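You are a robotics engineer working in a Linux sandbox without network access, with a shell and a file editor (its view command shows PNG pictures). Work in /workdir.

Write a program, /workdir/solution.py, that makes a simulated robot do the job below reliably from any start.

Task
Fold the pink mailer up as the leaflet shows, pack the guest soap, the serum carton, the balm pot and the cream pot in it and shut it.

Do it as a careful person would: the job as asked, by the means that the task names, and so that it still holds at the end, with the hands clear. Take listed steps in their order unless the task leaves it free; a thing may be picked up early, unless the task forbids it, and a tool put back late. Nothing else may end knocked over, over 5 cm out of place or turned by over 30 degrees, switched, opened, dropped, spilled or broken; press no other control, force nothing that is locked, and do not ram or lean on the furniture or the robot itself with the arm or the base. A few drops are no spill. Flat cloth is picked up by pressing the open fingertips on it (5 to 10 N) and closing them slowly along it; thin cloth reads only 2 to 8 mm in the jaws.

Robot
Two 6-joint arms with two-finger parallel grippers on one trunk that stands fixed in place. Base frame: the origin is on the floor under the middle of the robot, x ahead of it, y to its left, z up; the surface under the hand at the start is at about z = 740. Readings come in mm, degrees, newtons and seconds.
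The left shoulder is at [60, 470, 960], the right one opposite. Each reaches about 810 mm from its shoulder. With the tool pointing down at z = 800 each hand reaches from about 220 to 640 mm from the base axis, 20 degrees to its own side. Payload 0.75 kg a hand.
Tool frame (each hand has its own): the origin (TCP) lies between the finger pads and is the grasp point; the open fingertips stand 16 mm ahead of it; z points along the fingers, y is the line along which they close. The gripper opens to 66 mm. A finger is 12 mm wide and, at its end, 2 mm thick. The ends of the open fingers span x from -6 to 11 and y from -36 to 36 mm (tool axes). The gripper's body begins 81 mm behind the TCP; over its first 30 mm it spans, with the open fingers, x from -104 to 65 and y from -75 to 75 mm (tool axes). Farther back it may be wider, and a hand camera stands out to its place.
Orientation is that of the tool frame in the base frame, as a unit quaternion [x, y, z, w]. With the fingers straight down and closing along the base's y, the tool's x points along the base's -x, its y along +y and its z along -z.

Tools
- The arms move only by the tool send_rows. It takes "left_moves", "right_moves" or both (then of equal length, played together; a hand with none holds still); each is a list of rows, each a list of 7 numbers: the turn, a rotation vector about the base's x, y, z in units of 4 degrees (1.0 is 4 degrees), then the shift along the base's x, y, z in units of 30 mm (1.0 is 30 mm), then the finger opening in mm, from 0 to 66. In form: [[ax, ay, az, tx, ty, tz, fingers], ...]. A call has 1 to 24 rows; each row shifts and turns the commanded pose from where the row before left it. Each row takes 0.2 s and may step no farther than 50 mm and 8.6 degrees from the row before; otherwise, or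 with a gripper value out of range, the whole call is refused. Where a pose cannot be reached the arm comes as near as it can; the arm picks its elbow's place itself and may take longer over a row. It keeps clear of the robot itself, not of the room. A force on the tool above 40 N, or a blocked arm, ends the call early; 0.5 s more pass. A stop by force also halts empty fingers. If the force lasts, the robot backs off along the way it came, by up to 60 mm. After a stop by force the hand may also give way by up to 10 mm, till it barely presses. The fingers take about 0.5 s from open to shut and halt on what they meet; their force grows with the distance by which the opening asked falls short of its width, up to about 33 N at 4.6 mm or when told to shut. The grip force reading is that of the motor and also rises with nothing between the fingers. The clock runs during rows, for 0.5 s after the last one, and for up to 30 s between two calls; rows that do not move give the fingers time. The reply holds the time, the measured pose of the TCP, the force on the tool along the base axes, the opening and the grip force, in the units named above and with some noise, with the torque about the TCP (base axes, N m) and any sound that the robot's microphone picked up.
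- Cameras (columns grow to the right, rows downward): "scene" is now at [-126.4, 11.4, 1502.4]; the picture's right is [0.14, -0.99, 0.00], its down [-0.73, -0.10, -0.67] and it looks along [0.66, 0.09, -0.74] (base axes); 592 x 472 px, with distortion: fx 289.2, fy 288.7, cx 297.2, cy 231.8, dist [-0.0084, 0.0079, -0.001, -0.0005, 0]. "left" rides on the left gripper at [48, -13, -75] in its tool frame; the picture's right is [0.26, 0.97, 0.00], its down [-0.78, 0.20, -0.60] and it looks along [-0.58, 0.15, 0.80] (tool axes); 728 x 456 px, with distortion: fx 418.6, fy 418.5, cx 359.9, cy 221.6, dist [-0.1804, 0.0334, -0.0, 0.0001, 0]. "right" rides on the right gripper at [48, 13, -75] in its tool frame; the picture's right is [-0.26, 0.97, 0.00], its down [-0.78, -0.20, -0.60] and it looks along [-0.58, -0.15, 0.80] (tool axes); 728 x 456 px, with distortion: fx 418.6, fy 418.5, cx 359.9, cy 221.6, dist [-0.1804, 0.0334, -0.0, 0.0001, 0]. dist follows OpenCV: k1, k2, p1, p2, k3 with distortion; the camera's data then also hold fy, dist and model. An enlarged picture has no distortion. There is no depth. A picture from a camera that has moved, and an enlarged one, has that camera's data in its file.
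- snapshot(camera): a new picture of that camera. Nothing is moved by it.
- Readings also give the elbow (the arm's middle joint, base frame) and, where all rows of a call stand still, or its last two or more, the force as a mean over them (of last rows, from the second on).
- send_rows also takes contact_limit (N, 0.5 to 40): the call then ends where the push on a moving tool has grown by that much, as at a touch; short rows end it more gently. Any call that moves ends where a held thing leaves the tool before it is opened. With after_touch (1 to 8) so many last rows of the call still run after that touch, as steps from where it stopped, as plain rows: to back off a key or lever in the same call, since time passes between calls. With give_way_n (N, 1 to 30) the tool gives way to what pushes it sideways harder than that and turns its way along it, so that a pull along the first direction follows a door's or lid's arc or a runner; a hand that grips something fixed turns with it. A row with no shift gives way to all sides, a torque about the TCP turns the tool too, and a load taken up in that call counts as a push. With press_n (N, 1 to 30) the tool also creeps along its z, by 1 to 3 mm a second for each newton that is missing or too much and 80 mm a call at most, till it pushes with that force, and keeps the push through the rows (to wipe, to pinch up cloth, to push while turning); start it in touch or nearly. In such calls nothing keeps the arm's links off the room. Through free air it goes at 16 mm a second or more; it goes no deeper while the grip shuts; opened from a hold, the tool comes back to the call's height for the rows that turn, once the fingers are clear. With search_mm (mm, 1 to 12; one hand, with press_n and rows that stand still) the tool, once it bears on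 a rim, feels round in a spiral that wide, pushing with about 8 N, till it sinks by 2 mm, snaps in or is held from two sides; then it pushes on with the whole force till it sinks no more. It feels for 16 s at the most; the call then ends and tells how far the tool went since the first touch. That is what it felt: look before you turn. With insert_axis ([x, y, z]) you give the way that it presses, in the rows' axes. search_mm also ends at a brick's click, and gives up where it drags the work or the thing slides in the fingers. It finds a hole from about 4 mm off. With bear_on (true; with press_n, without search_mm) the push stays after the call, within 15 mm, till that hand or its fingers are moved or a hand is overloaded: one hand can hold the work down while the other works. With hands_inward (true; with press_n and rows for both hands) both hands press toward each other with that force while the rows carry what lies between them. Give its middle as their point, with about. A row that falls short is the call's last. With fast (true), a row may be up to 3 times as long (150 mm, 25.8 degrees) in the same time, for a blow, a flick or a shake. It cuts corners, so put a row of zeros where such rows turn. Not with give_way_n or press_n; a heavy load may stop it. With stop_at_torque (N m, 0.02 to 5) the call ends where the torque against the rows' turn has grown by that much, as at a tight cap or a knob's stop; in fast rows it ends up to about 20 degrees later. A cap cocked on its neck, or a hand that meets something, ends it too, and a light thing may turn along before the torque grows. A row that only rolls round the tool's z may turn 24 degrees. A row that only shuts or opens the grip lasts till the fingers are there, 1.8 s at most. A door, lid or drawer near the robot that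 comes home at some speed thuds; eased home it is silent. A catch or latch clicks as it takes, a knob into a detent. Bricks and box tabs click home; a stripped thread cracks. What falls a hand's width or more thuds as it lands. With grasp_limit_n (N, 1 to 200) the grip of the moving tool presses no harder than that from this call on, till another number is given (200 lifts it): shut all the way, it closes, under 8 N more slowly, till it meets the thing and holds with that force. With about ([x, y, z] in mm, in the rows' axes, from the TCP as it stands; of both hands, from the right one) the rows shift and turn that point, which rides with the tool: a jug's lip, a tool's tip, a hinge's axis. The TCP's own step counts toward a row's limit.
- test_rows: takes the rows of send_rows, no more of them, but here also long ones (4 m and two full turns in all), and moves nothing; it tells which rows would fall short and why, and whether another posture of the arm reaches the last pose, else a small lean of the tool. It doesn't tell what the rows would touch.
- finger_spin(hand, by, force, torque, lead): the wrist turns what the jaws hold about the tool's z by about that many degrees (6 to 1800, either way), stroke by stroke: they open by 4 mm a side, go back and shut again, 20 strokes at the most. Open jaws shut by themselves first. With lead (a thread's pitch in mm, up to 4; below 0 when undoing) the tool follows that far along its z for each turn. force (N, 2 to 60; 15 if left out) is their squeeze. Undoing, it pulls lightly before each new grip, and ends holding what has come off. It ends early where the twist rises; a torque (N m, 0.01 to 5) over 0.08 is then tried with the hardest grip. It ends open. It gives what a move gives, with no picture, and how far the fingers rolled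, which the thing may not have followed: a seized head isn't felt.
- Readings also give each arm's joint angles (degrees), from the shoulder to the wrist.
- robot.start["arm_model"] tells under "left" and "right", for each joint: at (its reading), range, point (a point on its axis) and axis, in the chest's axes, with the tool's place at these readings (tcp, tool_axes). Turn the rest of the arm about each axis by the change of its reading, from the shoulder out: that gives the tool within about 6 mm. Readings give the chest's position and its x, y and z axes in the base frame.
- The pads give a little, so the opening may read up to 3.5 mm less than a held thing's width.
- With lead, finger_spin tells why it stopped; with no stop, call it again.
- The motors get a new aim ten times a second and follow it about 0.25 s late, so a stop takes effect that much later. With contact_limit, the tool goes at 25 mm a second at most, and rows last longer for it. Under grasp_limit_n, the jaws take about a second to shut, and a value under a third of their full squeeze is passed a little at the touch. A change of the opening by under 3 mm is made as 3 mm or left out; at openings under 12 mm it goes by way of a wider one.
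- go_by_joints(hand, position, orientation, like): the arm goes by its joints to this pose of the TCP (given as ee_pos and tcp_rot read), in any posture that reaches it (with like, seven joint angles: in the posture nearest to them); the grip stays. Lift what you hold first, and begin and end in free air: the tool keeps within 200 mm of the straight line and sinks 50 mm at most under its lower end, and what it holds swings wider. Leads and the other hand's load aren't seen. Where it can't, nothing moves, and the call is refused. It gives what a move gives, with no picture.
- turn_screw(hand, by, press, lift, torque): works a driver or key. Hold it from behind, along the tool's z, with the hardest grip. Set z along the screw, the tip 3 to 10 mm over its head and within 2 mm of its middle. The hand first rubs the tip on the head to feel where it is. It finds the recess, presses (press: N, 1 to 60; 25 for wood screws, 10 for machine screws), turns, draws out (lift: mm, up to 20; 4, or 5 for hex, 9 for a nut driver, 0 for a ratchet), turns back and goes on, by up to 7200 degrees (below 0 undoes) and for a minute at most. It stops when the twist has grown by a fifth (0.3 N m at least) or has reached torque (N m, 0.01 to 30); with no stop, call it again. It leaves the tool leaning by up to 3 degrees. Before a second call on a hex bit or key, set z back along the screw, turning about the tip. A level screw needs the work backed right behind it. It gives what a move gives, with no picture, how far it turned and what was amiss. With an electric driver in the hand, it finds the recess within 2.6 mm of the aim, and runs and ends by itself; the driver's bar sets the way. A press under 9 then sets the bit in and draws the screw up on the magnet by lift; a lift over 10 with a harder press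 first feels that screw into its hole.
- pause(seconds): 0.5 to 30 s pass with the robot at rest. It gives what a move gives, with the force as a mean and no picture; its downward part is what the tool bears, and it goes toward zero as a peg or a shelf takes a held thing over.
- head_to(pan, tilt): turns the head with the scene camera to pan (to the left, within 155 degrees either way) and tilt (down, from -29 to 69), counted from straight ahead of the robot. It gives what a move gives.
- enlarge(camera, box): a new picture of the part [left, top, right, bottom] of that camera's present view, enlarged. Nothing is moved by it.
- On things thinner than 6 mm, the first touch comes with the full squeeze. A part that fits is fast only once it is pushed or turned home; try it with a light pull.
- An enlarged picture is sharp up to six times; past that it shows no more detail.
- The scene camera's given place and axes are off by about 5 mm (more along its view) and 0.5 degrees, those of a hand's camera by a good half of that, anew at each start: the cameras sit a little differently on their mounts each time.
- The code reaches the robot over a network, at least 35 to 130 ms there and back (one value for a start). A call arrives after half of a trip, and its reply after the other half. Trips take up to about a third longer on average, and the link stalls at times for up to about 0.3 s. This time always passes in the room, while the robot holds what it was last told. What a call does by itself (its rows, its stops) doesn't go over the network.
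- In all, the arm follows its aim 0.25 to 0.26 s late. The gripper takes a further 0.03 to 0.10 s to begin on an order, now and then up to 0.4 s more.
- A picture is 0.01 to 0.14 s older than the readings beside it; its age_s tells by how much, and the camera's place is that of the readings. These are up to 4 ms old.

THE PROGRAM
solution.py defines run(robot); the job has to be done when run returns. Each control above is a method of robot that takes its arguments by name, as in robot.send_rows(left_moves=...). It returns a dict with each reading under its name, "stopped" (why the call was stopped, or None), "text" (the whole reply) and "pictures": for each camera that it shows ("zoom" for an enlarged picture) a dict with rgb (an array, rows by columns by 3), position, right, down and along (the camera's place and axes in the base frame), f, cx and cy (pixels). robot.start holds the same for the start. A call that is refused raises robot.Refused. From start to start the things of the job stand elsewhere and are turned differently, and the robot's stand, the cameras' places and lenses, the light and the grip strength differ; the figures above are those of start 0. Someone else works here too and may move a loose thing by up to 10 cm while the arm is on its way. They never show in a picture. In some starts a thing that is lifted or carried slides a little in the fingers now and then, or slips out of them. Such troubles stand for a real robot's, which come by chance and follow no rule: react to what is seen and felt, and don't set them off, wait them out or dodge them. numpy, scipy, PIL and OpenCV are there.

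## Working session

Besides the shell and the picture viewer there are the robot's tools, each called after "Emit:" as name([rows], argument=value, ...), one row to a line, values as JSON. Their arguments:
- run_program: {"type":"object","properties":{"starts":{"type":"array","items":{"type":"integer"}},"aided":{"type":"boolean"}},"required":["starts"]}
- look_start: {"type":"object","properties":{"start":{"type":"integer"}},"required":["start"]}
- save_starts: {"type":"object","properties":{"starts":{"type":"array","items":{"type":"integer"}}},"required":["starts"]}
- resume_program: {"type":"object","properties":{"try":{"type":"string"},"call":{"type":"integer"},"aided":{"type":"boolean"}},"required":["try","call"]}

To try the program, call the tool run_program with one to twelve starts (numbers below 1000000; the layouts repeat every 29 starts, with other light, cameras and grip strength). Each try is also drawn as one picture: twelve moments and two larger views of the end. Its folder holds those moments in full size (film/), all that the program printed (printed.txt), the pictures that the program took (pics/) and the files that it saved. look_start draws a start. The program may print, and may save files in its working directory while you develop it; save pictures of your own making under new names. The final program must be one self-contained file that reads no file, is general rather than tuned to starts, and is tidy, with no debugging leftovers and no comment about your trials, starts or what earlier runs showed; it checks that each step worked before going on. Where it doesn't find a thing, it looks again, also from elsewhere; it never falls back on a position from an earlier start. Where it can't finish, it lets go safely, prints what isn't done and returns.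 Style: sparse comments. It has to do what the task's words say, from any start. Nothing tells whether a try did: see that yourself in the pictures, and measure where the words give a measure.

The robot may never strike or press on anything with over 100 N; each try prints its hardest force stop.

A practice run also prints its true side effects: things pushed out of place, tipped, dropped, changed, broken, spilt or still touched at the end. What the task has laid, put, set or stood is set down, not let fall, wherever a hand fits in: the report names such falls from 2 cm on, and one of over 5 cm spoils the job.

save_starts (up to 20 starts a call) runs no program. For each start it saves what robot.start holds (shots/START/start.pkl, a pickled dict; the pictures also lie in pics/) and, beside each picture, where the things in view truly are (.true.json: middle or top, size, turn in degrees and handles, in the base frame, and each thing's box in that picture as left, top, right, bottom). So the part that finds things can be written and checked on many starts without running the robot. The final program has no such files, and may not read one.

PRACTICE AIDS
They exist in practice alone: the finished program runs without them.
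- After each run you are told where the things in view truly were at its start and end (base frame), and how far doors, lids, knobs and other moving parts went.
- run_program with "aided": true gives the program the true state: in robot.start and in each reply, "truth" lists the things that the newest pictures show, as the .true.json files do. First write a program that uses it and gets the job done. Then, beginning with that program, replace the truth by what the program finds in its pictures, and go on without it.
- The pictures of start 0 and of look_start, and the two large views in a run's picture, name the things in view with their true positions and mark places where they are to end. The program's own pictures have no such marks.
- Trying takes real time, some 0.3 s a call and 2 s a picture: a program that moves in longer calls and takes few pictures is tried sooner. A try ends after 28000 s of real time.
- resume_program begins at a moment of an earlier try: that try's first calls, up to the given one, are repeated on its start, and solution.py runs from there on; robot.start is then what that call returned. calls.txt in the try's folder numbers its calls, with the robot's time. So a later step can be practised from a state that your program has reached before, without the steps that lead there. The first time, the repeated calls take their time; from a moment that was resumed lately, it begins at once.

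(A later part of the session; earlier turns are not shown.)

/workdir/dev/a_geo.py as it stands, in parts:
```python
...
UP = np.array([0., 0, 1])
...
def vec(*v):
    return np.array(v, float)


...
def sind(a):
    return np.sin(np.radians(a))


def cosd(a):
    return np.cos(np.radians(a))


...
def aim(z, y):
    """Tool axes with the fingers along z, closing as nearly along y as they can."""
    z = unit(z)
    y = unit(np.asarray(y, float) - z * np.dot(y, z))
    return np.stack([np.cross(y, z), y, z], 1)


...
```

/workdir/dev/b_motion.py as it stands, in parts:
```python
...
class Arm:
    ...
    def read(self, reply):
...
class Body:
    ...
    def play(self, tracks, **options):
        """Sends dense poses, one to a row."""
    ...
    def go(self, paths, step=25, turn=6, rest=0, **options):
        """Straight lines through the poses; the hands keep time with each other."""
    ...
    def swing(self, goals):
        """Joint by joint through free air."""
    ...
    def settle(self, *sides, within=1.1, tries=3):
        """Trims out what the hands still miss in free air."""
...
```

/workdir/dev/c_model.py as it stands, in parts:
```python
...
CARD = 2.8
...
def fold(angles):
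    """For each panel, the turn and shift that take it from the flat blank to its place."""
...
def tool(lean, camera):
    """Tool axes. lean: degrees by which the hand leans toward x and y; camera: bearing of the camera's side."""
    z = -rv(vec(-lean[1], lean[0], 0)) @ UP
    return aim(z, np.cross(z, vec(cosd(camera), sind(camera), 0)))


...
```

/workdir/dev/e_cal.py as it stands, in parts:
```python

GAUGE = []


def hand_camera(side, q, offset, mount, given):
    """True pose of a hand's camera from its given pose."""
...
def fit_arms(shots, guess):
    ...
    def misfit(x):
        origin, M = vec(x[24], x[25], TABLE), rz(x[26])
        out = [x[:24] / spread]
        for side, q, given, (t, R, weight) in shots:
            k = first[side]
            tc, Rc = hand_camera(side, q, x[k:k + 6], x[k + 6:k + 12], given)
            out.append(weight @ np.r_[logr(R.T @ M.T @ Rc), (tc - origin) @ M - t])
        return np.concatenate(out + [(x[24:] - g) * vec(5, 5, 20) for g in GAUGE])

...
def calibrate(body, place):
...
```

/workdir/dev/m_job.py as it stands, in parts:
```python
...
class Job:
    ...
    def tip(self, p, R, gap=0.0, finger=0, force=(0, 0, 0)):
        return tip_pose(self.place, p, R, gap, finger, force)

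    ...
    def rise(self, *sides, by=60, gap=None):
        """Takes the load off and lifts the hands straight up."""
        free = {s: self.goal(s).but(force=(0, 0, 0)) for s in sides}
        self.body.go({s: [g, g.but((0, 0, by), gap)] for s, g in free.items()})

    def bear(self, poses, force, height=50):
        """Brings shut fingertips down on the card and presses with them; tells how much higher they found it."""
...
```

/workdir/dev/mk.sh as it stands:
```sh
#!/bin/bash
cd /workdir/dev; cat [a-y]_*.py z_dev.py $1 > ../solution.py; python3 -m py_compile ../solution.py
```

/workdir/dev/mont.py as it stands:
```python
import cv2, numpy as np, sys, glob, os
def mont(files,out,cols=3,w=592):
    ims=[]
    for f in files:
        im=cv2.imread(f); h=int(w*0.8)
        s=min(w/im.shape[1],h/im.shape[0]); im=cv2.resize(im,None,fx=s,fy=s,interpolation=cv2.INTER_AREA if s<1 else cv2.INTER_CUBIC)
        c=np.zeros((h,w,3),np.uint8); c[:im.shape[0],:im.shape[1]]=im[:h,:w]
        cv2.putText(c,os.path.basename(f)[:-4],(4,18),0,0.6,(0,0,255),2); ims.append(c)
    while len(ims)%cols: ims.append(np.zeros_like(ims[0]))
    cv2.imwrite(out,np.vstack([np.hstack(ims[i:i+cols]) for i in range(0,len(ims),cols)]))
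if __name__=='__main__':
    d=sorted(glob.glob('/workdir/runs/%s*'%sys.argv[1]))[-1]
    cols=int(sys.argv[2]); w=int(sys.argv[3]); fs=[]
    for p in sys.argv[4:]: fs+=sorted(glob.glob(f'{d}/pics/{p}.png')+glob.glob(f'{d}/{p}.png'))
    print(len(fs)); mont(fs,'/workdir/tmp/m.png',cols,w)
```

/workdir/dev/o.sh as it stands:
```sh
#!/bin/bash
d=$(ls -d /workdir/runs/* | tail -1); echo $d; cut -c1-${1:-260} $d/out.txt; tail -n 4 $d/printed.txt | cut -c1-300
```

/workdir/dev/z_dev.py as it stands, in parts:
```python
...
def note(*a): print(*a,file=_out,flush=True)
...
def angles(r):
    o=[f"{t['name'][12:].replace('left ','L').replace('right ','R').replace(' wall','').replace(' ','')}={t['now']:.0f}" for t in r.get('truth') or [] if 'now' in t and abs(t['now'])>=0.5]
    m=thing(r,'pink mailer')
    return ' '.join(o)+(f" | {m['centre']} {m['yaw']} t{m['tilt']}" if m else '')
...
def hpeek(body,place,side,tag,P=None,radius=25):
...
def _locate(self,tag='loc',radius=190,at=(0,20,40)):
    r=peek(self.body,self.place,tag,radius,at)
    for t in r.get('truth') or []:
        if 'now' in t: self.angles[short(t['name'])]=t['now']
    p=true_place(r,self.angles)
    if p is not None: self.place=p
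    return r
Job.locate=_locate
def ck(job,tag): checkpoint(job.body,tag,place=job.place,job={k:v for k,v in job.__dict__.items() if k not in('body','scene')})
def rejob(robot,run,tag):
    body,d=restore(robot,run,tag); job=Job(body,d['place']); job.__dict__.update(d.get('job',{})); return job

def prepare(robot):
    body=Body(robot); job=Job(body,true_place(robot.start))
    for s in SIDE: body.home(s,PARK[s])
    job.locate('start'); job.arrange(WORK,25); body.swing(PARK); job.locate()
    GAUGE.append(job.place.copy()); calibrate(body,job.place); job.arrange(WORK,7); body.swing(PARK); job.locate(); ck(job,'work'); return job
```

```bash
cd /workdir/dev && python3 - <<'E'
s=open('e_cal.py').read()
s=s.replace(" + [(x[24:] - g) * vec(5, 5, 20) for g in GAUGE])",")").replace("GAUGE = []\n\n\n","")
open('e_cal.py','w').write(s)
s=open('z_dev.py').read()
s=s.replace("    if p is not None: self.place=p\n","    if p is not None: self.place=p+getattr(self,'delta',0)\n")
s=s.replace("GAUGE.append(job.place.copy()); calibrate(body,job.place);","p=calibrate(body,job.place); job.delta=p-job.place; job.place=p; note('delta',job.delta);")
open('z_dev.py','w').write(s)
E
cat >> m_job.py <<'E'

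    def on(self, panel, x, y, off=0.0, **angles):
        """A point of a panel, off its middle plane toward the inside, and the panel's axes."""
        R, t = fold({**self.angles, **{k.replace('_', ' '): v for k, v in angles.items()}})[panel]
        return R @ vec(x, y, CARD / 2 + off) + t, R

    def hold(self, side, x, y, lean, camera):
        self.bear({side: self.tip((x, y, CARD), tool(lean, camera))}, 22)

    def hook(self, side, edge, out, camera, lean=(0, 0)):
        """Sets one open finger on the table against a flap's edge. Gives a maker of poses for that finger."""
        out = vec(*out, 0)
        R = tool(vec(*lean) + 5 * out[:2], camera)
        finger = np.sign(R[:, 1] @ out)

        def at(u, z, force=(0, 0), gap=62, R=R):
            return self.tip(vec(*edge, z) + u * out, R, gap, finger, force[0] * out + force[1] * UP)

        self.body.swing({side: at(4, 60)})
        self.body.go({side: at(4, 8)}, rest=1)
        self.body.settle(side)
        self.body.go({side: [at(4, 0), at(4, 0, (0, -2)), at(-1, 0, (-3, -3)), at(-1, 0, (-7, -3))]}, step=3, rest=1)
        return at
E
cat > e11.py <<'E'
def run(robot):
    job=prepare(robot); body=job.body; L=lambda t:job.locate(t,200,(0,120,60))
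    job.hold('left',-45,-10,(-18,-18),250); L('held')
    at=job.hook('right',(25,275.8),(0,1),0); ck(job,'hook')
    body.play({'right':[at(-1,z,(-6,0)) for z in (0,3,8,15)]+[at(-5,22,(-6,0))]}); L('lift')
    body.go({'right':[at(-25,20,gap=50),at(-42,10,gap=30)]},step=8); L('plough')
    def pinch(b,l,t,pull=0,gap=0):
        p,R=job.on('tuck',25,223.9+12,back=b,lid=l,tuck=t); d=job.on('back',0,0,back=b)[1][:,1]
        return job.tip(p,aim(-R[:,1],R[:,2]),gap,0,pull*d)
    body.go({'right':pinch(0,0,90)},step=5,rest=3); L('pinched'); ck(job,'pinch')
    for b0,b1 in ((0,30),(30,60),(60,90)):
        body.go({'right':[pinch(b,0,90-b,4) for b in np.linspace(b0,b1,4)]}); L(f'carry {b1}')
    body.go({'right':pinch(90,0,-25,3)}); L('tuck-25')
    body.go({'right':pinch(90,0,0,3)})
    body.go({'right':[pinch(90+a,-1.5*a,.5*a,0) for a in (5,10,20)]}); L('lid-30')
    body.go({'right':[pinch(90,0,0,2),pinch(70,0,20,0)]}); body.go({'right':pinch(70,0,20,0,40)},rest=2); job.rise('right',by=70); L('free')
E
./mk.sh e11.py
```

```text
(no output)
```

Emit:
run_program(starts=[24], aided=true)

```text
start 24: the program ran to its end; ended at 165 s after 97 calls; force stops 0; side effects: gift box is still touched; picture: runs/026_start24/film.png
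truly, at the start (base frame, mm): pink mailer middle [257.0, -28.0, 741.0], turned -62.0 degrees; guest soap middle [352.0, 307.0, 758.0], turned 2.0 degrees; pink mailer inside top [261.0, -26.0, 743.0], turned -62.0 degrees; serum carton middle [441.0, 403.0, 759.0], turned -7.0 degrees; balm pot middle [445.0, 307.0, 757.0], turned 8.0 degrees; cream pot middle [351.0, 403.0, 759.0], turned -14.0 degrees; pink mailer back wall middle [333.0, 13.0, 741.0], turned to -0.0 degrees (shut 90.0, open 0.0); pink mailer left back ear middle [277.0, 113.0, 741.0], turned to 0.0 degrees (shut 90.0, open 0.0); pink mailer left outer wall middle [199.0, 80.0, 741.0], turned to -0.0 degrees (shut 90.0, open 0.0); pink mailer lid middle [406.0, 53.0, 741.0], turned to -0.0 degrees (shut 90.0, open 0.0); pink mailer front wall middle [183.0, -69.0, 741.0], turned to 0.0 degrees (shut 90.0, open 0.0); pink mailer left lid wing middle [358.0, 144.0, 741.0], turned to 0.0 degrees (shut 90.0, open 0.0); pink mailer right back ear middle [386.0, -89.0, 741.0], turned to 0.0 degrees (shut 90.0, open 0.0); pink mailer right outer wall middle [316.0, -136.0, 741.0], turned to -0.0 degrees (shut 90.0, open 0.0); pink mailer right lid wing middle [456.0, -38.0, 741.0], turned to 0.0 degrees (shut 90.0, open 0.0); pink mailer right wall top middle [331.0, -164.0, 741.0], turned to 0.0 degrees (shut 90.0, open 0.0)
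truly, at the end (base frame, mm): pink mailer middle [375.0, -109.0, 741.0], turned -124.0 degrees; guest soap middle [352.0, 307.0, 758.0], turned 2.0 degrees; pink mailer inside top [378.0, -111.0, 743.0], turned -124.0 degrees; serum carton middle [441.0, 403.0, 759.0], turned -7.0 degrees; cream pot middle [351.0, 403.0, 759.0], turned -14.0 degrees; pink mailer left outer wall middle [444.0, -7.0, 742.0], turned to 0.1 degrees (shut 90.0, open 0.0); pink mailer front wall middle [304.0, -61.0, 742.0], turned to 0.1 degrees (shut 90.0, open 0.0); pink mailer left front ear middle [370.0, 34.0, 742.0], turned to 0.0 degrees (shut 90.0, open 0.0); pink mailer left wall top middle [462.0, 20.0, 742.0], turned to 0.4 degrees (shut 90.0, open 0.0); pink mailer back wall middle [446.0, -157.0, 741.0], turned to -0.0 degrees (shut 90.0, open 0.0); pink mailer left back ear middle [509.0, -61.0, 742.0], turned to 0.1 degrees (shut 90.0, open 0.0); pink mailer left inner wall middle [479.0, 46.0, 742.0], turned to 0.0 degrees (shut 90.0, open 0.0); pink mailer right outer wall middle [307.0, -210.0, 742.0], turned to 0.1 degrees (shut 90.0, open 0.0); pink mailer right front ear middle [241.0, -157.0, 742.0], turned to 0.1 degrees (shut 90.0, open 0.0); pink mailer lid middle [516.0, -203.0, 742.0], turned to 0.0 degrees (shut 90.0, open 0.0); pink mailer left lid wing middle [574.0, -118.0, 742.0], turned to 0.1 degrees (shut 90.0, open 0.0)
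truly, parts that move: pink mailer back wall turns from 90 (shut) to 0 (open) degrees: -0 at the start, -0 to 3.2 on the way, -0 at the end; pink mailer left back ear turns from 90 (shut) to 0 (open) degrees: 0 at the start, 0 to 0.1 on the way, 0.1 at the end; pink mailer left outer wall turns from 90 (shut) to 0 (open) degrees: -0 at the start, -0 to 0.1 on the way, 0.1 at the end; pink mailer lid turns from 90 (shut) to 0 (open) degrees: -0 at the start, -0 to 4.5 on the way, 0 at the end; pink mailer front wall turns from 90 (shut) to 0 (open) degrees: 0 at the start, 0 to 0.1 on the way, 0.1 at the end; pink mailer left lid wing turns from 90 (shut) to 0 (open) degrees: 0 at the start, 0 to 0.1 on the way, 0.1 at the end; pink mailer right back ear turns from 90 (shut) to 0 (open) degrees: 0 at the start, 0 to 0 on the way, 0 at the end; pink mailer right outer wall turns from 90 (shut) to 0 (open) degrees: -0 at the start, -0 to 0.1 on the way, 0.1 at the end
```

```bash
cd /workdir && dev/o.sh | tail -n +6; python3 dev/mont.py 026 3 480 'v/0[7-9]*' 'v/1*'
```

```text
cal 12 0.752959366266663 {'left': array([ 0.32,  0.41, -0.06,  1.48,  2.23, -2.53, -0.65,  1.35, -3.79,  0.1 ,  0.23,  0.13]), 'right': array([ 1.64,  0.06, -0.03, -2.37, -1.64, -4.56, -2.02,  2.55,  0.5 , -0.08,  0.13,  0.01])} [ 379.26 -108.94 -113.11]
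delta [1.56 2.88 0.27]
62 loc  | [383.0, -114.0, 742.0] -120.0 t0 l: miss[0.5 0.9 0.3] F[-0.  0. -2.] g0 r: miss[ 0.4  0.2 -1.6] F[ 1. -0. -1.] g0
64 loc  | [383.0, -114.0, 742.0] -120.0 t0
== checkpoint work call 64
70 held  | [384.0, -114.0, 741.0] -120.0 t0 l: miss[-0.4  2.4 -0.3] F[ 4.  7. 21.] g0
== checkpoint hook call 76
78 lift lid=4 back=3 | [383.0, -113.0, 741.0] -120.0 t0 l: miss[-0.8  1.9 -0.2] F[ 2.  2. 25.] g0 r: miss[-1.   1.5  1.6] F[-3.  9. -0.] g63
80 plough tuckflap=1 lid=4 back=1 | [376.0, -109.0, 741.0] -123.0 t0 l: miss[-1.4 -1.9 -0.4] F[-2. -7. 30.] g0 r: miss[12.3 29.9  9.5] F[-4. 13.  0.] g31
82 pinched tuckflap=1 | [375.0, -109.0, 741.0] -124.0 t0 l: miss[-1.3 -2.4 -0.4] F[-1. -5. 27.] g0 r: miss[-2.3 -0.1  1.2] F[-3.  3. -2.] g0
== checkpoint pinch call 82
84 carry 30 tuckflap=1 | [375.0, -109.0, 741.0] -124.0 t0 l: miss[-1.3 -2.5 -0.4] F[-2. -5. 27.] g0 r: miss[ 2.5 11.8  5.2] F[-3.  3.  0.] g0
86 carry 60  | [375.0, -109.0, 741.0] -124.0 t0 l: miss[-1.2 -2.4 -0.4] F[-1. -5. 27.] g0 r: miss[-1.2  6.4  5.5] F[-3.  2. -1.] g0
88 carry 90  | [375.0, -109.0, 741.0] -124.0 t0 l: miss[-1.2 -2.4 -0.4] F[-2. -5. 27.] g0 r: miss[-1.8 -0.8  5.2] F[-4.  1.  0.] g0
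90 tuck-25  | [375.0, -109.0, 741.0] -124.0 t0 l: miss[-1.2 -2.4 -0.4] F[-2. -6. 25.] g0 r: miss[-1.4  1.2  3.2] F[ 3. -1. -0.] g0
93 lid-30  | [375.0, -109.0, 741.0] -124.0 t0 l: miss[-1.3 -2.3 -0.5] F[-1. -5. 27.] g0 r: miss[-1.5  0.6  0.5] F[-1.  0.  1.] g0
97 free  | [375.0, -109.0, 741.0] -124.0 t0 l: miss[-1.3 -2.3 -0.5] F[-1. -5. 25.] g0
10
```

View /workdir/tmp/m.png

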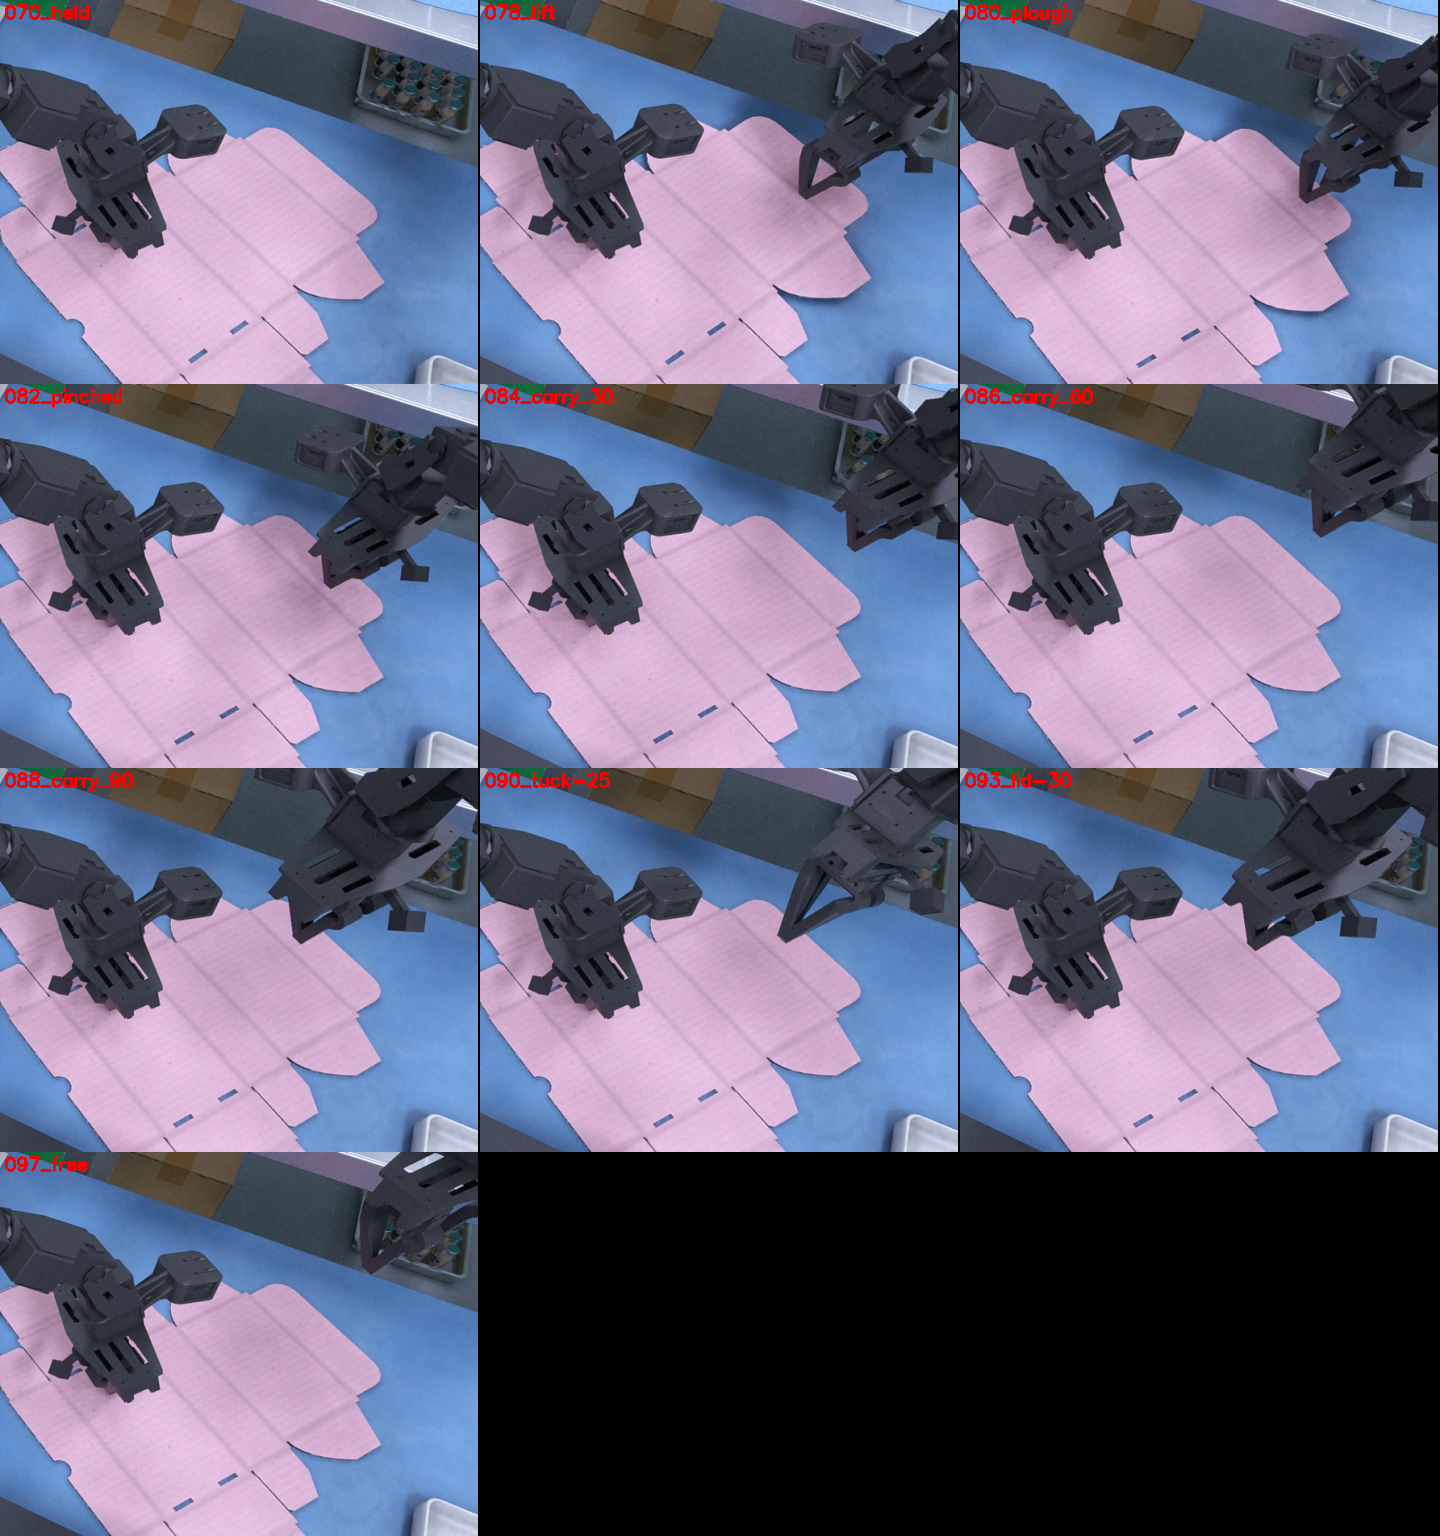

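```bash
cd /workdir/dev && cat > e11.py <<'E'
def run(robot):
    job=rejob(robot,'026','hook'); body=job.body; L=lambda t:job.locate(t,200,(0,100,90))
    R=tool((0,5),0); f=np.sign(R[1,1])
    def arc(a,r=218.3,F=5,gap=62):
        d=vec(0,cosd(a),sind(a)); return job.tip(vec(25,56.5,0)+r*d,R,gap,f,-F*d)
    body.play({'right':[arc(a) for a in (0,1,3,7,12,18)]}); L('18')
    for a,r in ((30,214),(45,210),(60,205),(75,200),(90,195)):
        body.go({'right':arc(a,r,0)}); L(f'{a}')
    body.go({'right':[arc(a,190,0) for a in (75,60,45,30)]+[arc(25,245,0)]}); L('free'); ck(job,'free')
E
./mk.sh e11.py
```

```text
(no output)
```

Emit:
resume_program(try="026_start24", call=76, aided=true)

```text
start 24: the program ran to its end; ended at 156 s after 15 calls; force stops 0; side effects: gift box is still touched; picture: runs/027_start24/film.png
truly, at the start (base frame, mm): pink mailer middle [257.0, -28.0, 741.0], turned -62.0 degrees; guest soap middle [352.0, 307.0, 758.0], turned 2.0 degrees; pink mailer inside top [261.0, -26.0, 743.0], turned -62.0 degrees; serum carton middle [441.0, 403.0, 759.0], turned -7.0 degrees; balm pot middle [445.0, 307.0, 757.0], turned 8.0 degrees; cream pot middle [351.0, 403.0, 759.0], turned -14.0 degrees; pink mailer back wall middle [333.0, 13.0, 741.0], turned to -0.0 degrees (shut 90.0, open 0.0); pink mailer left back ear middle [277.0, 113.0, 741.0], turned to 0.0 degrees (shut 90.0, open 0.0); pink mailer left outer wall middle [199.0, 80.0, 741.0], turned to -0.0 degrees (shut 90.0, open 0.0); pink mailer lid middle [406.0, 53.0, 741.0], turned to -0.0 degrees (shut 90.0, open 0.0); pink mailer front wall middle [183.0, -69.0, 741.0], turned to 0.0 degrees (shut 90.0, open 0.0); pink mailer left lid wing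 middle [358.0, 144.0, 741.0], turned to 0.0 degrees (shut 90.0, open 0.0); pink mailer right back ear middle [386.0, -89.0, 741.0], turned to 0.0 degrees (shut 90.0, open 0.0); pink mailer right outer wall middle [316.0, -136.0, 741.0], turned to -0.0 degrees (shut 90.0, open 0.0); pink mailer right lid wing middle [456.0, -38.0, 741.0], turned to 0.0 degrees (shut 90.0, open 0.0); pink mailer right wall top middle [331.0, -164.0, 741.0], turned to 0.0 degrees (shut 90.0, open 0.0)
truly, at the end (base frame, mm): pink mailer middle [383.0, -114.0, 741.0], turned -120.0 degrees; guest soap middle [352.0, 307.0, 758.0], turned 2.0 degrees; pink mailer inside top [387.0, -116.0, 743.0], turned -120.0 degrees; serum carton middle [441.0, 403.0, 759.0], turned -7.0 degrees; balm pot middle [445.0, 307.0, 757.0], turned 8.0 degrees; cream pot middle [351.0, 403.0, 759.0], turned -14.0 degrees; pink mailer left outer wall middle [445.0, -7.0, 742.0], turned to 0.0 degrees (shut 90.0, open 0.0); pink mailer front wall middle [310.0, -71.0, 742.0], turned to 0.1 degrees (shut 90.0, open 0.0); pink mailer left front ear middle [368.0, 28.0, 742.0], turned to 0.0 degrees (shut 90.0, open 0.0); pink mailer left wall top middle [461.0, 21.0, 742.0], turned to 0.4 degrees (shut 90.0, open 0.0); pink mailer back wall middle [458.0, -156.0, 741.0], turned to -0.0 degrees (shut 90.0, open 0.0); pink mailer left back ear middle [514.0, -56.0, 742.0], turned to 0.0 degrees (shut 90.0, open 0.0); pink mailer tuck flap middle [600.0, -238.0, 742.0], turned to 0.3 degrees (shut 90.0, open 0.0); pink mailer left inner wall middle [477.0, 48.0, 742.0], turned to 0.0 degrees (shut 90.0, open 0.0); pink mailer lid middle [530.0, -198.0, 742.0], turned to 0.2 degrees (shut 90.0, open 0.0); pink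 mailer right lid wing middle [479.0, -288.0, 742.0], turned to 0.0 degrees (shut 90.0, open 0.0)
truly, parts that move: pink mailer back wall turns from 90 (shut) to 0 (open) degrees: -0 at the start, -0 to 9.8 on the way, -0 at the end; pink mailer left back ear turns from 90 (shut) to 0 (open) degrees: 0 at the start, 0 to 0.1 on the way, 0 at the end; pink mailer left outer wall turns from 90 (shut) to 0 (open) degrees: -0 at the start, -0 to 0.1 on the way, 0 at the end; pink mailer lid turns from 90 (shut) to 0 (open) degrees: -0 at the start, -0 to 10 on the way, 0.2 at the end; pink mailer front wall turns from 90 (shut) to 0 (open) degrees: 0 at the start, 0 to 0.1 on the way, 0.1 at the end; pink mailer left lid wing turns from 90 (shut) to 0 (open) degrees: 0 at the start, 0 to 0 on the way, 0 at the end; pink mailer right back ear turns from 90 (shut) to 0 (open) degrees: 0 at the start, 0 to 0 on the way, 0 at the end; pink mailer right outer wall turns from 90 (shut) to 0 (open) degrees: -0 at the start, -0 to -0 on the way, 0 at the end
```

```bash
cd /workdir && dev/o.sh; python3 dev/mont.py 027 4 360 'v/*'
```

```text
/workdir/runs/027_start24
79 18 tuckflap=3 lid=10 back=10 | [383.0, -114.0, 741.0] -120.0 t0 l: miss[-0.6  2.1 -0.6] F[ 2.  4. 23.] g0 r: miss[-0.6 -0.5 -1. ] F[-3.  7. -2.] g62
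81 30  | [383.0, -114.0, 741.0] -120.0 t0 l: miss[-0.6  2.1 -0.6] F[ 2.  4. 23.] g0 r: miss[-1.7 -0.4  1.3] F[-4.  4. -1.] g62
83 45  | [383.0, -114.0, 741.0] -120.0 t0 l: miss[-0.6  2.1 -0.6] F[ 2.  5. 22.] g0 r: miss[-1.1  0.   0.9] F[-3.  3.  1.] g62
85 60  | [383.0, -114.0, 741.0] -120.0 t0 l: miss[-0.6  2.1 -0.6] F[ 2.  5. 21.] g0 r: miss[-1.6 -0.6  0.3] F[-4.  2. -0.] g62
87 75  | [383.0, -114.0, 741.0] -120.0 t0 l: miss[-0.6  2.1 -0.6] F[ 2.  5. 22.] g0 r: miss[-1.9 -0.8 -0.6] F[-3.  1.  1.] g62
89 90  | [383.0, -114.0, 741.0] -120.0 t0 l: miss[-0.6  2.1 -0.6] F[ 3.  6. 22.] g0 r: miss[-1.2  0.9  0.9] F[-3.  2.  0.] g62
91 free  | [383.0, -114.0, 741.0] -120.0 t0 l: miss[-0.6  2.1 -0.6] F[ 4.  3. 21.] g0 r: miss[-0.1  2.1 -1.3] F[ 4. -3. -0.] g62
== checkpoint free call 91
7
```

```bash
cd /workdir/dev && cat > e11.py <<'E'
def run(robot):
    job=rejob(robot,'026','hook'); body=job.body; L=lambda t:job.locate(t,200,(0,100,90))
    R=tool((0,5),0); f=np.sign(R[1,1])
    def arc(a,r=218.3,F=5,gap=62):
        d=vec(0,cosd(a),sind(a)); return job.tip(vec(25,56.5,0)+r*d,R,gap,f,-F*d)
    body.play({'right':[arc(a) for a in (0,1,3,7,12,18,24,30)]}); L('30')
    for a,r,F in ((45,210,5),(60,203,4),(75,195,2),(90,188,0)):
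        body.go({'right':arc(a,r,F)}); L(f'{a}')
    body.go({'right':[arc(a,185,0) for a in (75,60,45,30)]+[arc(25,245,0)]}); L('free'); ck(job,'free')
E
./mk.sh e11.py
```

```text
(no output)
```

Emit:
resume_program(try="026_start24", call=76, aided=true)

```text
start 24: the program ran to its end; ended at 155 s after 13 calls; force stops 0; side effects: gift box is still touched; picture: runs/028_start24/film.png
truly, at the start (base frame, mm): pink mailer middle [257.0, -28.0, 741.0], turned -62.0 degrees; guest soap middle [352.0, 307.0, 758.0], turned 2.0 degrees; pink mailer inside top [261.0, -26.0, 743.0], turned -62.0 degrees; serum carton middle [441.0, 403.0, 759.0], turned -7.0 degrees; balm pot middle [445.0, 307.0, 757.0], turned 8.0 degrees; cream pot middle [351.0, 403.0, 759.0], turned -14.0 degrees; pink mailer back wall middle [333.0, 13.0, 741.0], turned to -0.0 degrees (shut 90.0, open 0.0); pink mailer left back ear middle [277.0, 113.0, 741.0], turned to 0.0 degrees (shut 90.0, open 0.0); pink mailer left outer wall middle [199.0, 80.0, 741.0], turned to -0.0 degrees (shut 90.0, open 0.0); pink mailer lid middle [406.0, 53.0, 741.0], turned to -0.0 degrees (shut 90.0, open 0.0); pink mailer front wall middle [183.0, -69.0, 741.0], turned to 0.0 degrees (shut 90.0, open 0.0); pink mailer left lid wing middle [358.0, 144.0, 741.0], turned to 0.0 degrees (shut 90.0, open 0.0); pink mailer right back ear middle [386.0, -89.0, 741.0], turned to 0.0 degrees (shut 90.0, open 0.0); pink mailer right outer wall middle [316.0, -136.0, 741.0], turned to -0.0 degrees (shut 90.0, open 0.0); pink mailer right lid wing middle [456.0, -38.0, 741.0], turned to 0.0 degrees (shut 90.0, open 0.0); pink mailer right wall top middle [331.0, -164.0, 741.0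], turned to 0.0 degrees (shut 90.0, open 0.0)
truly, at the end (base frame, mm): pink mailer middle [383.0, -114.0, 741.0], turned -120.0 degrees; guest soap middle [352.0, 307.0, 758.0], turned 2.0 degrees; pink mailer inside top [387.0, -116.0, 743.0], turned -120.0 degrees; serum carton middle [441.0, 403.0, 759.0], turned -7.0 degrees; cream pot middle [351.0, 403.0, 759.0], turned -14.0 degrees; pink mailer left outer wall middle [445.0, -7.0, 742.0], turned to 0.0 degrees (shut 90.0, open 0.0); pink mailer front wall middle [310.0, -71.0, 742.0], turned to 0.1 degrees (shut 90.0, open 0.0); pink mailer left front ear middle [368.0, 28.0, 742.0], turned to 0.0 degrees (shut 90.0, open 0.0); pink mailer left wall top middle [461.0, 21.0, 742.0], turned to 0.4 degrees (shut 90.0, open 0.0); pink mailer back wall middle [458.0, -156.0, 742.0], turned to 0.6 degrees (shut 90.0, open 0.0); pink mailer left back ear middle [514.0, -56.0, 742.0], turned to 0.0 degrees (shut 90.0, open 0.0); pink mailer tuck flap middle [600.0, -238.0, 745.0], turned to 0.9 degrees (shut 90.0, open 0.0); pink mailer left inner wall middle [477.0, 48.0, 742.0], turned to 0.0 degrees (shut 90.0, open 0.0); pink mailer lid middle [530.0, -198.0, 743.0], turned to 0.7 degrees (shut 90.0, open 0.0); pink mailer right lid wing middle [479.0, -288.0, 743.0], turned to 0.1 degrees (shut 90.0, open 0.0); pink mailer right outer wall middle [322.0, -220.0, 742.0], turned to 0.0 degrees (shut 90.0, open 0.0)
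truly, parts that move: pink mailer back wall turns from 90 (shut) to 0 (open) degrees: -0 at the start, -0 to 0.7 on the way, 0.6 at the end; pink mailer left back ear turns from 90 (shut) to 0 (open) degrees: 0 at the start, 0 to 0.1 on the way, 0 at the end; pink mailer left outer wall turns from 90 (shut) to 0 (open) degrees: -0 at the start, -0 to -0 on the way, 0 at the end; pink mailer lid turns from 90 (shut) to 0 (open) degrees: -0 at the start, -0 to 0.8 on the way, 0.7 at the end; pink mailer front wall turns from 90 (shut) to 0 (open) degrees: 0 at the start, 0 to 0.1 on the way, 0.1 at the end; pink mailer left lid wing turns from 90 (shut) to 0 (open) degrees: 0 at the start, 0 to 0.2 on the way, 0.2 at the end; pink mailer right back ear turns from 90 (shut) to 0 (open) degrees: 0 at the start, 0 to 0 on the way, 0 at the end; pink mailer right outer wall turns from 90 (shut) to 0 (open) degrees: -0 at the start, -0 to -0 on the way, 0 at the end
```

```bash
cd /workdir && dev/o.sh | sed 's/| .*r: miss/r: miss/'; python3 dev/mont.py 028 3 400 'v/*'
```

```text
/workdir/runs/028_start24
79 30 back=1 lid=1 tuckflap=1 r: miss[-6.  -8.9 -4.5] F[-4.  3. -2.] g62
81 45 back=1 lid=1 tuckflap=1 r: miss[ -7.4 -12.3  -5. ] F[-4.  3.  1.] g62
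83 60 back=1 lid=1 r: miss[-4.1 -6.2 -5.4] F[-4.  2. -0.] g62
85 75 back=1 lid=1 r: miss[-1.4 -2.8 -2.9] F[-4.  1.  1.] g62
87 90 back=1 lid=1 r: miss[-1.8 -0.6  0.1] F[-4.  1.  0.] g62
89 free back=1 tuckflap=1 lid=1 r: miss[ 0.5  2.8 -0.9] F[ 4. -2. -0.] g62
== checkpoint free call 89
6
```

View /workdir/tmp/m.png

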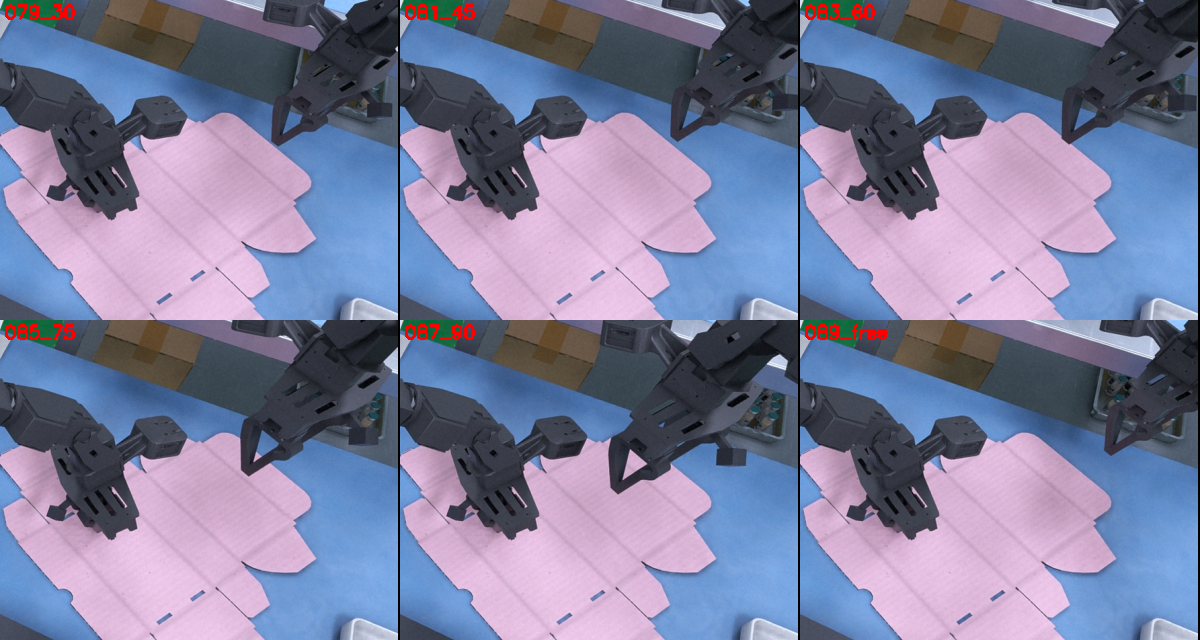

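```bash
cd /workdir/dev && cat > e11.py <<'E'
def run(robot):
    job=rejob(robot,'026','hook'); body=job.body; L=lambda t:job.locate(t,200,(0,100,90))
    def arc(a,r=218.3,F=7,tilt=5,gap=62):
        R=tool((0,tilt),0); f=np.sign(R[1,1])
        d=vec(0,cosd(a),sind(a)); return job.tip(vec(25,56.5,0)+r*d,R,gap,f,-F*d)
    H=lambda t:hpeek(body,job.place,'right',t,(0,np.sign(tool((0,5),0)[1,1])*31,14),18)
    body.play({'right':[arc(0),arc(1),arc(3),arc(7,218,7,8),arc(12,217.5,7,12),arc(17,216.5,8,17)]}); L('17'); H('h17')
    body.play({'right':[arc(22,214,8,20),arc(26,210,8,20)]}); L('26'); H('h26')
    for a,r,F in ((35,204,5),(45,197,2),(60,190,0),(75,185,0),(90,180,0)):
        body.go({'right':arc(a,r,F,20)}); L(f'{a}')
        if a==35: H('h35')
    body.go({'right':[arc(a,180,0,20) for a in (75,60,45,30)]+[arc(30,225,0,10)]}); L('free'); ck(job,'free')
E
./mk.sh e11.py
```

```text
(no output)
```

Emit:
resume_program(try="026_start24", call=76, aided=true)

```text
start 24: the program crashed; ended at 145 s after 0 calls; force stops 0; side effects: gift box is still touched; picture: runs/029_start24/film.png
truly, at the start (base frame, mm): pink mailer middle [257.0, -28.0, 741.0], turned -62.0 degrees; guest soap middle [352.0, 307.0, 758.0], turned 2.0 degrees; pink mailer inside top [261.0, -26.0, 743.0], turned -62.0 degrees; serum carton middle [441.0, 403.0, 759.0], turned -7.0 degrees; balm pot middle [445.0, 307.0, 757.0], turned 8.0 degrees; cream pot middle [351.0, 403.0, 759.0], turned -14.0 degrees; pink mailer back wall middle [333.0, 13.0, 741.0], turned to -0.0 degrees (shut 90.0, open 0.0); pink mailer left back ear middle [277.0, 113.0, 741.0], turned to 0.0 degrees (shut 90.0, open 0.0); pink mailer left outer wall middle [199.0, 80.0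, 741.0], turned to -0.0 degrees (shut 90.0, open 0.0); pink mailer lid middle [406.0, 53.0, 741.0], turned to -0.0 degrees (shut 90.0, open 0.0); pink mailer front wall middle [183.0, -69.0, 741.0], turned to 0.0 degrees (shut 90.0, open 0.0); pink mailer left lid wing middle [358.0, 144.0, 741.0], turned to 0.0 degrees (shut 90.0, open 0.0); pink mailer right back ear middle [386.0, -89.0, 741.0], turned to 0.0 degrees (shut 90.0, open 0.0); pink mailer right outer wall middle [316.0, -136.0, 741.0], turned to -0.0 degrees (shut 90.0, open 0.0); pink mailer right lid wing middle [456.0, -38.0, 741.0], turned to 0.0 degrees (shut 90.0, open 0.0); pink mailer right wall top middle [331.0, -164.0, 741.0], turned to 0.0 degrees (shut 90.0, open 0.0)
truly, at the end (base frame, mm): pink mailer middle [384.0, -114.0, 741.0], turned -120.0 degrees; guest soap middle [352.0, 307.0, 758.0], turned 2.0 degrees; pink mailer inside top [387.0, -116.0, 743.0], turned -120.0 degrees; serum carton middle [441.0, 403.0, 759.0], turned -7.0 degrees; cream pot middle [351.0, 403.0, 759.0], turned -14.0 degrees; pink mailer tuck flap middle [600.0, -238.0, 742.0], turned to 0.0 degrees (shut 90.0, open 0.0); pink mailer left outer wall middle [445.0, -8.0, 741.0], turned to 0.0 degrees (shut 90.0, open 0.0); pink mailer lid middle [531.0, -198.0, 741.0], turned to -0.0 degrees (shut 90.0, open 0.0); pink mailer front wall middle [310.0, -72.0, 742.0], turned to 0.1 degrees (shut 90.0, open 0.0); pink mailer left front ear middle [368.0, 28.0, 742.0], turned to 0.0 degrees (shut 90.0, open 0.0); pink mailer left wall top middle [461.0, 20.0, 742.0], turned to 0.4 degrees (shut 90.0, open 0.0); pink mailer right lid wing middle [480.0, -288.0, 742.0], turned to 0.0 degrees (shut 90.0,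 open 0.0); pink mailer back wall middle [458.0, -157.0, 741.0], turned to -0.0 degrees (shut 90.0, open 0.0); pink mailer left back ear middle [514.0, -56.0, 742.0], turned to 0.1 degrees (shut 90.0, open 0.0); pink mailer left inner wall middle [477.0, 48.0, 742.0], turned to 0.0 degrees (shut 90.0, open 0.0); pink mailer left lid wing middle [583.0, -109.0, 742.0], turned to 0.0 degrees (shut 90.0, open 0.0)
truly, parts that move: pink mailer back wall turns from 90 (shut) to 0 (open) degrees: -0 at the start, -0 to -0 on the way, -0 at the end; pink mailer left back ear turns from 90 (shut) to 0 (open) degrees: 0 at the start, 0 to 0.1 on the way, 0.1 at the end; pink mailer left outer wall turns from 90 (shut) to 0 (open) degrees: -0 at the start, -0 to -0 on the way, 0 at the end; pink mailer lid turns from 90 (shut) to 0 (open) degrees: -0 at the start, -0 to -0 on the way, -0 at the end; pink mailer front wall turns from 90 (shut) to 0 (open) degrees: 0 at the start, 0 to 0.1 on the way, 0.1 at the end; pink mailer left lid wing turns from 90 (shut) to 0 (open) degrees: 0 at the start, 0 to 0 on the way, 0 at the end; pink mailer right back ear turns from 90 (shut) to 0 (open) degrees: 0 at the start, 0 to 0 on the way, 0 at the end; pink mailer right outer wall turns from 90 (shut) to 0 (open) degrees: -0 at the start, -0 to -0 on the way, -0 at the end
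Traceback (most recent call last):
  File "solution.py", line 749, in run
    body.play({'right':[arc(0),arc(1),arc(3),arc(7,218,7,8),arc(12,217.5,7,12),arc(17,216.5,8,17)]}); L('17'); H('h17')
    ~~~~~~~~~^^^^^^^^^^^^^^^^^^^^^^^^^^^^^^^^^^^^^^^^^^^^^^^^^^^^^^^^^^^^^^^^^^^^^^^^^^^^^^^^^^^^^^^
  File "solution.py", line 239, in play
    rows = {s + '_moves': [self.arms[s].row(t[min(i, len(t) - 1)])
                           ~~~~~~~~~~~~~~~~^^^^^^^^^^^^^^^^^^^^^^^
  File "solution.py", line 191, in row
    raise Failed('the %s arm cannot reach %s' % (self.side, goal.p.round()))
<run_path>.Failed: the right arm cannot reach [ 580. -251.  828.]
```

```bash
cd /workdir && dev/o.sh | sed 's/| .*r: miss/r: miss/'; python3 dev/mont.py 029 4 340 'v/*'
```

```text
/workdir/runs/029_start24
                           ~~~~~~~~~~~~~~~~^^^^^^^^^^^^^^^^^^^^^^^
  File "solution.py", line 191, in row
    raise Failed('the %s arm cannot reach %s' % (self.side, goal.p.round()))
<run_path>.Failed: the right arm cannot reach [ 580. -251.  828.]
0Traceback (most recent call last):
  File "/workdir/dev/mont.py", line 15, in <module>
    print(len(fs)); mont(fs,'/workdir/tmp/m.png',cols,w)
                    ~~~~^^^^^^^^^^^^^^^^^^^^^^^^^^^^^^^^
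  File "/workdir/dev/mont.py", line 10, in mont
    cv2.imwrite(out,np.vstack([np.hstack(ims[i:i+cols]) for i in range(0,len(ims),cols)]))
                    ~~~~~~~~~^^^^^^^^^^^^^^^^^^^^^^^^^^^^^^^^^^^^^^^^^^^^^^^^^^^^^^^^^^^^
    return _nx.concatenate(arrs, 0, dtype=dtype, casting=casting)
           ~~~~~~~~~~~~~~~^^^^^^^^^^^^^^^^^^^^^^^^^^^^^^^^^^^^^^^
ValueError: need at least one array to concatenate
```

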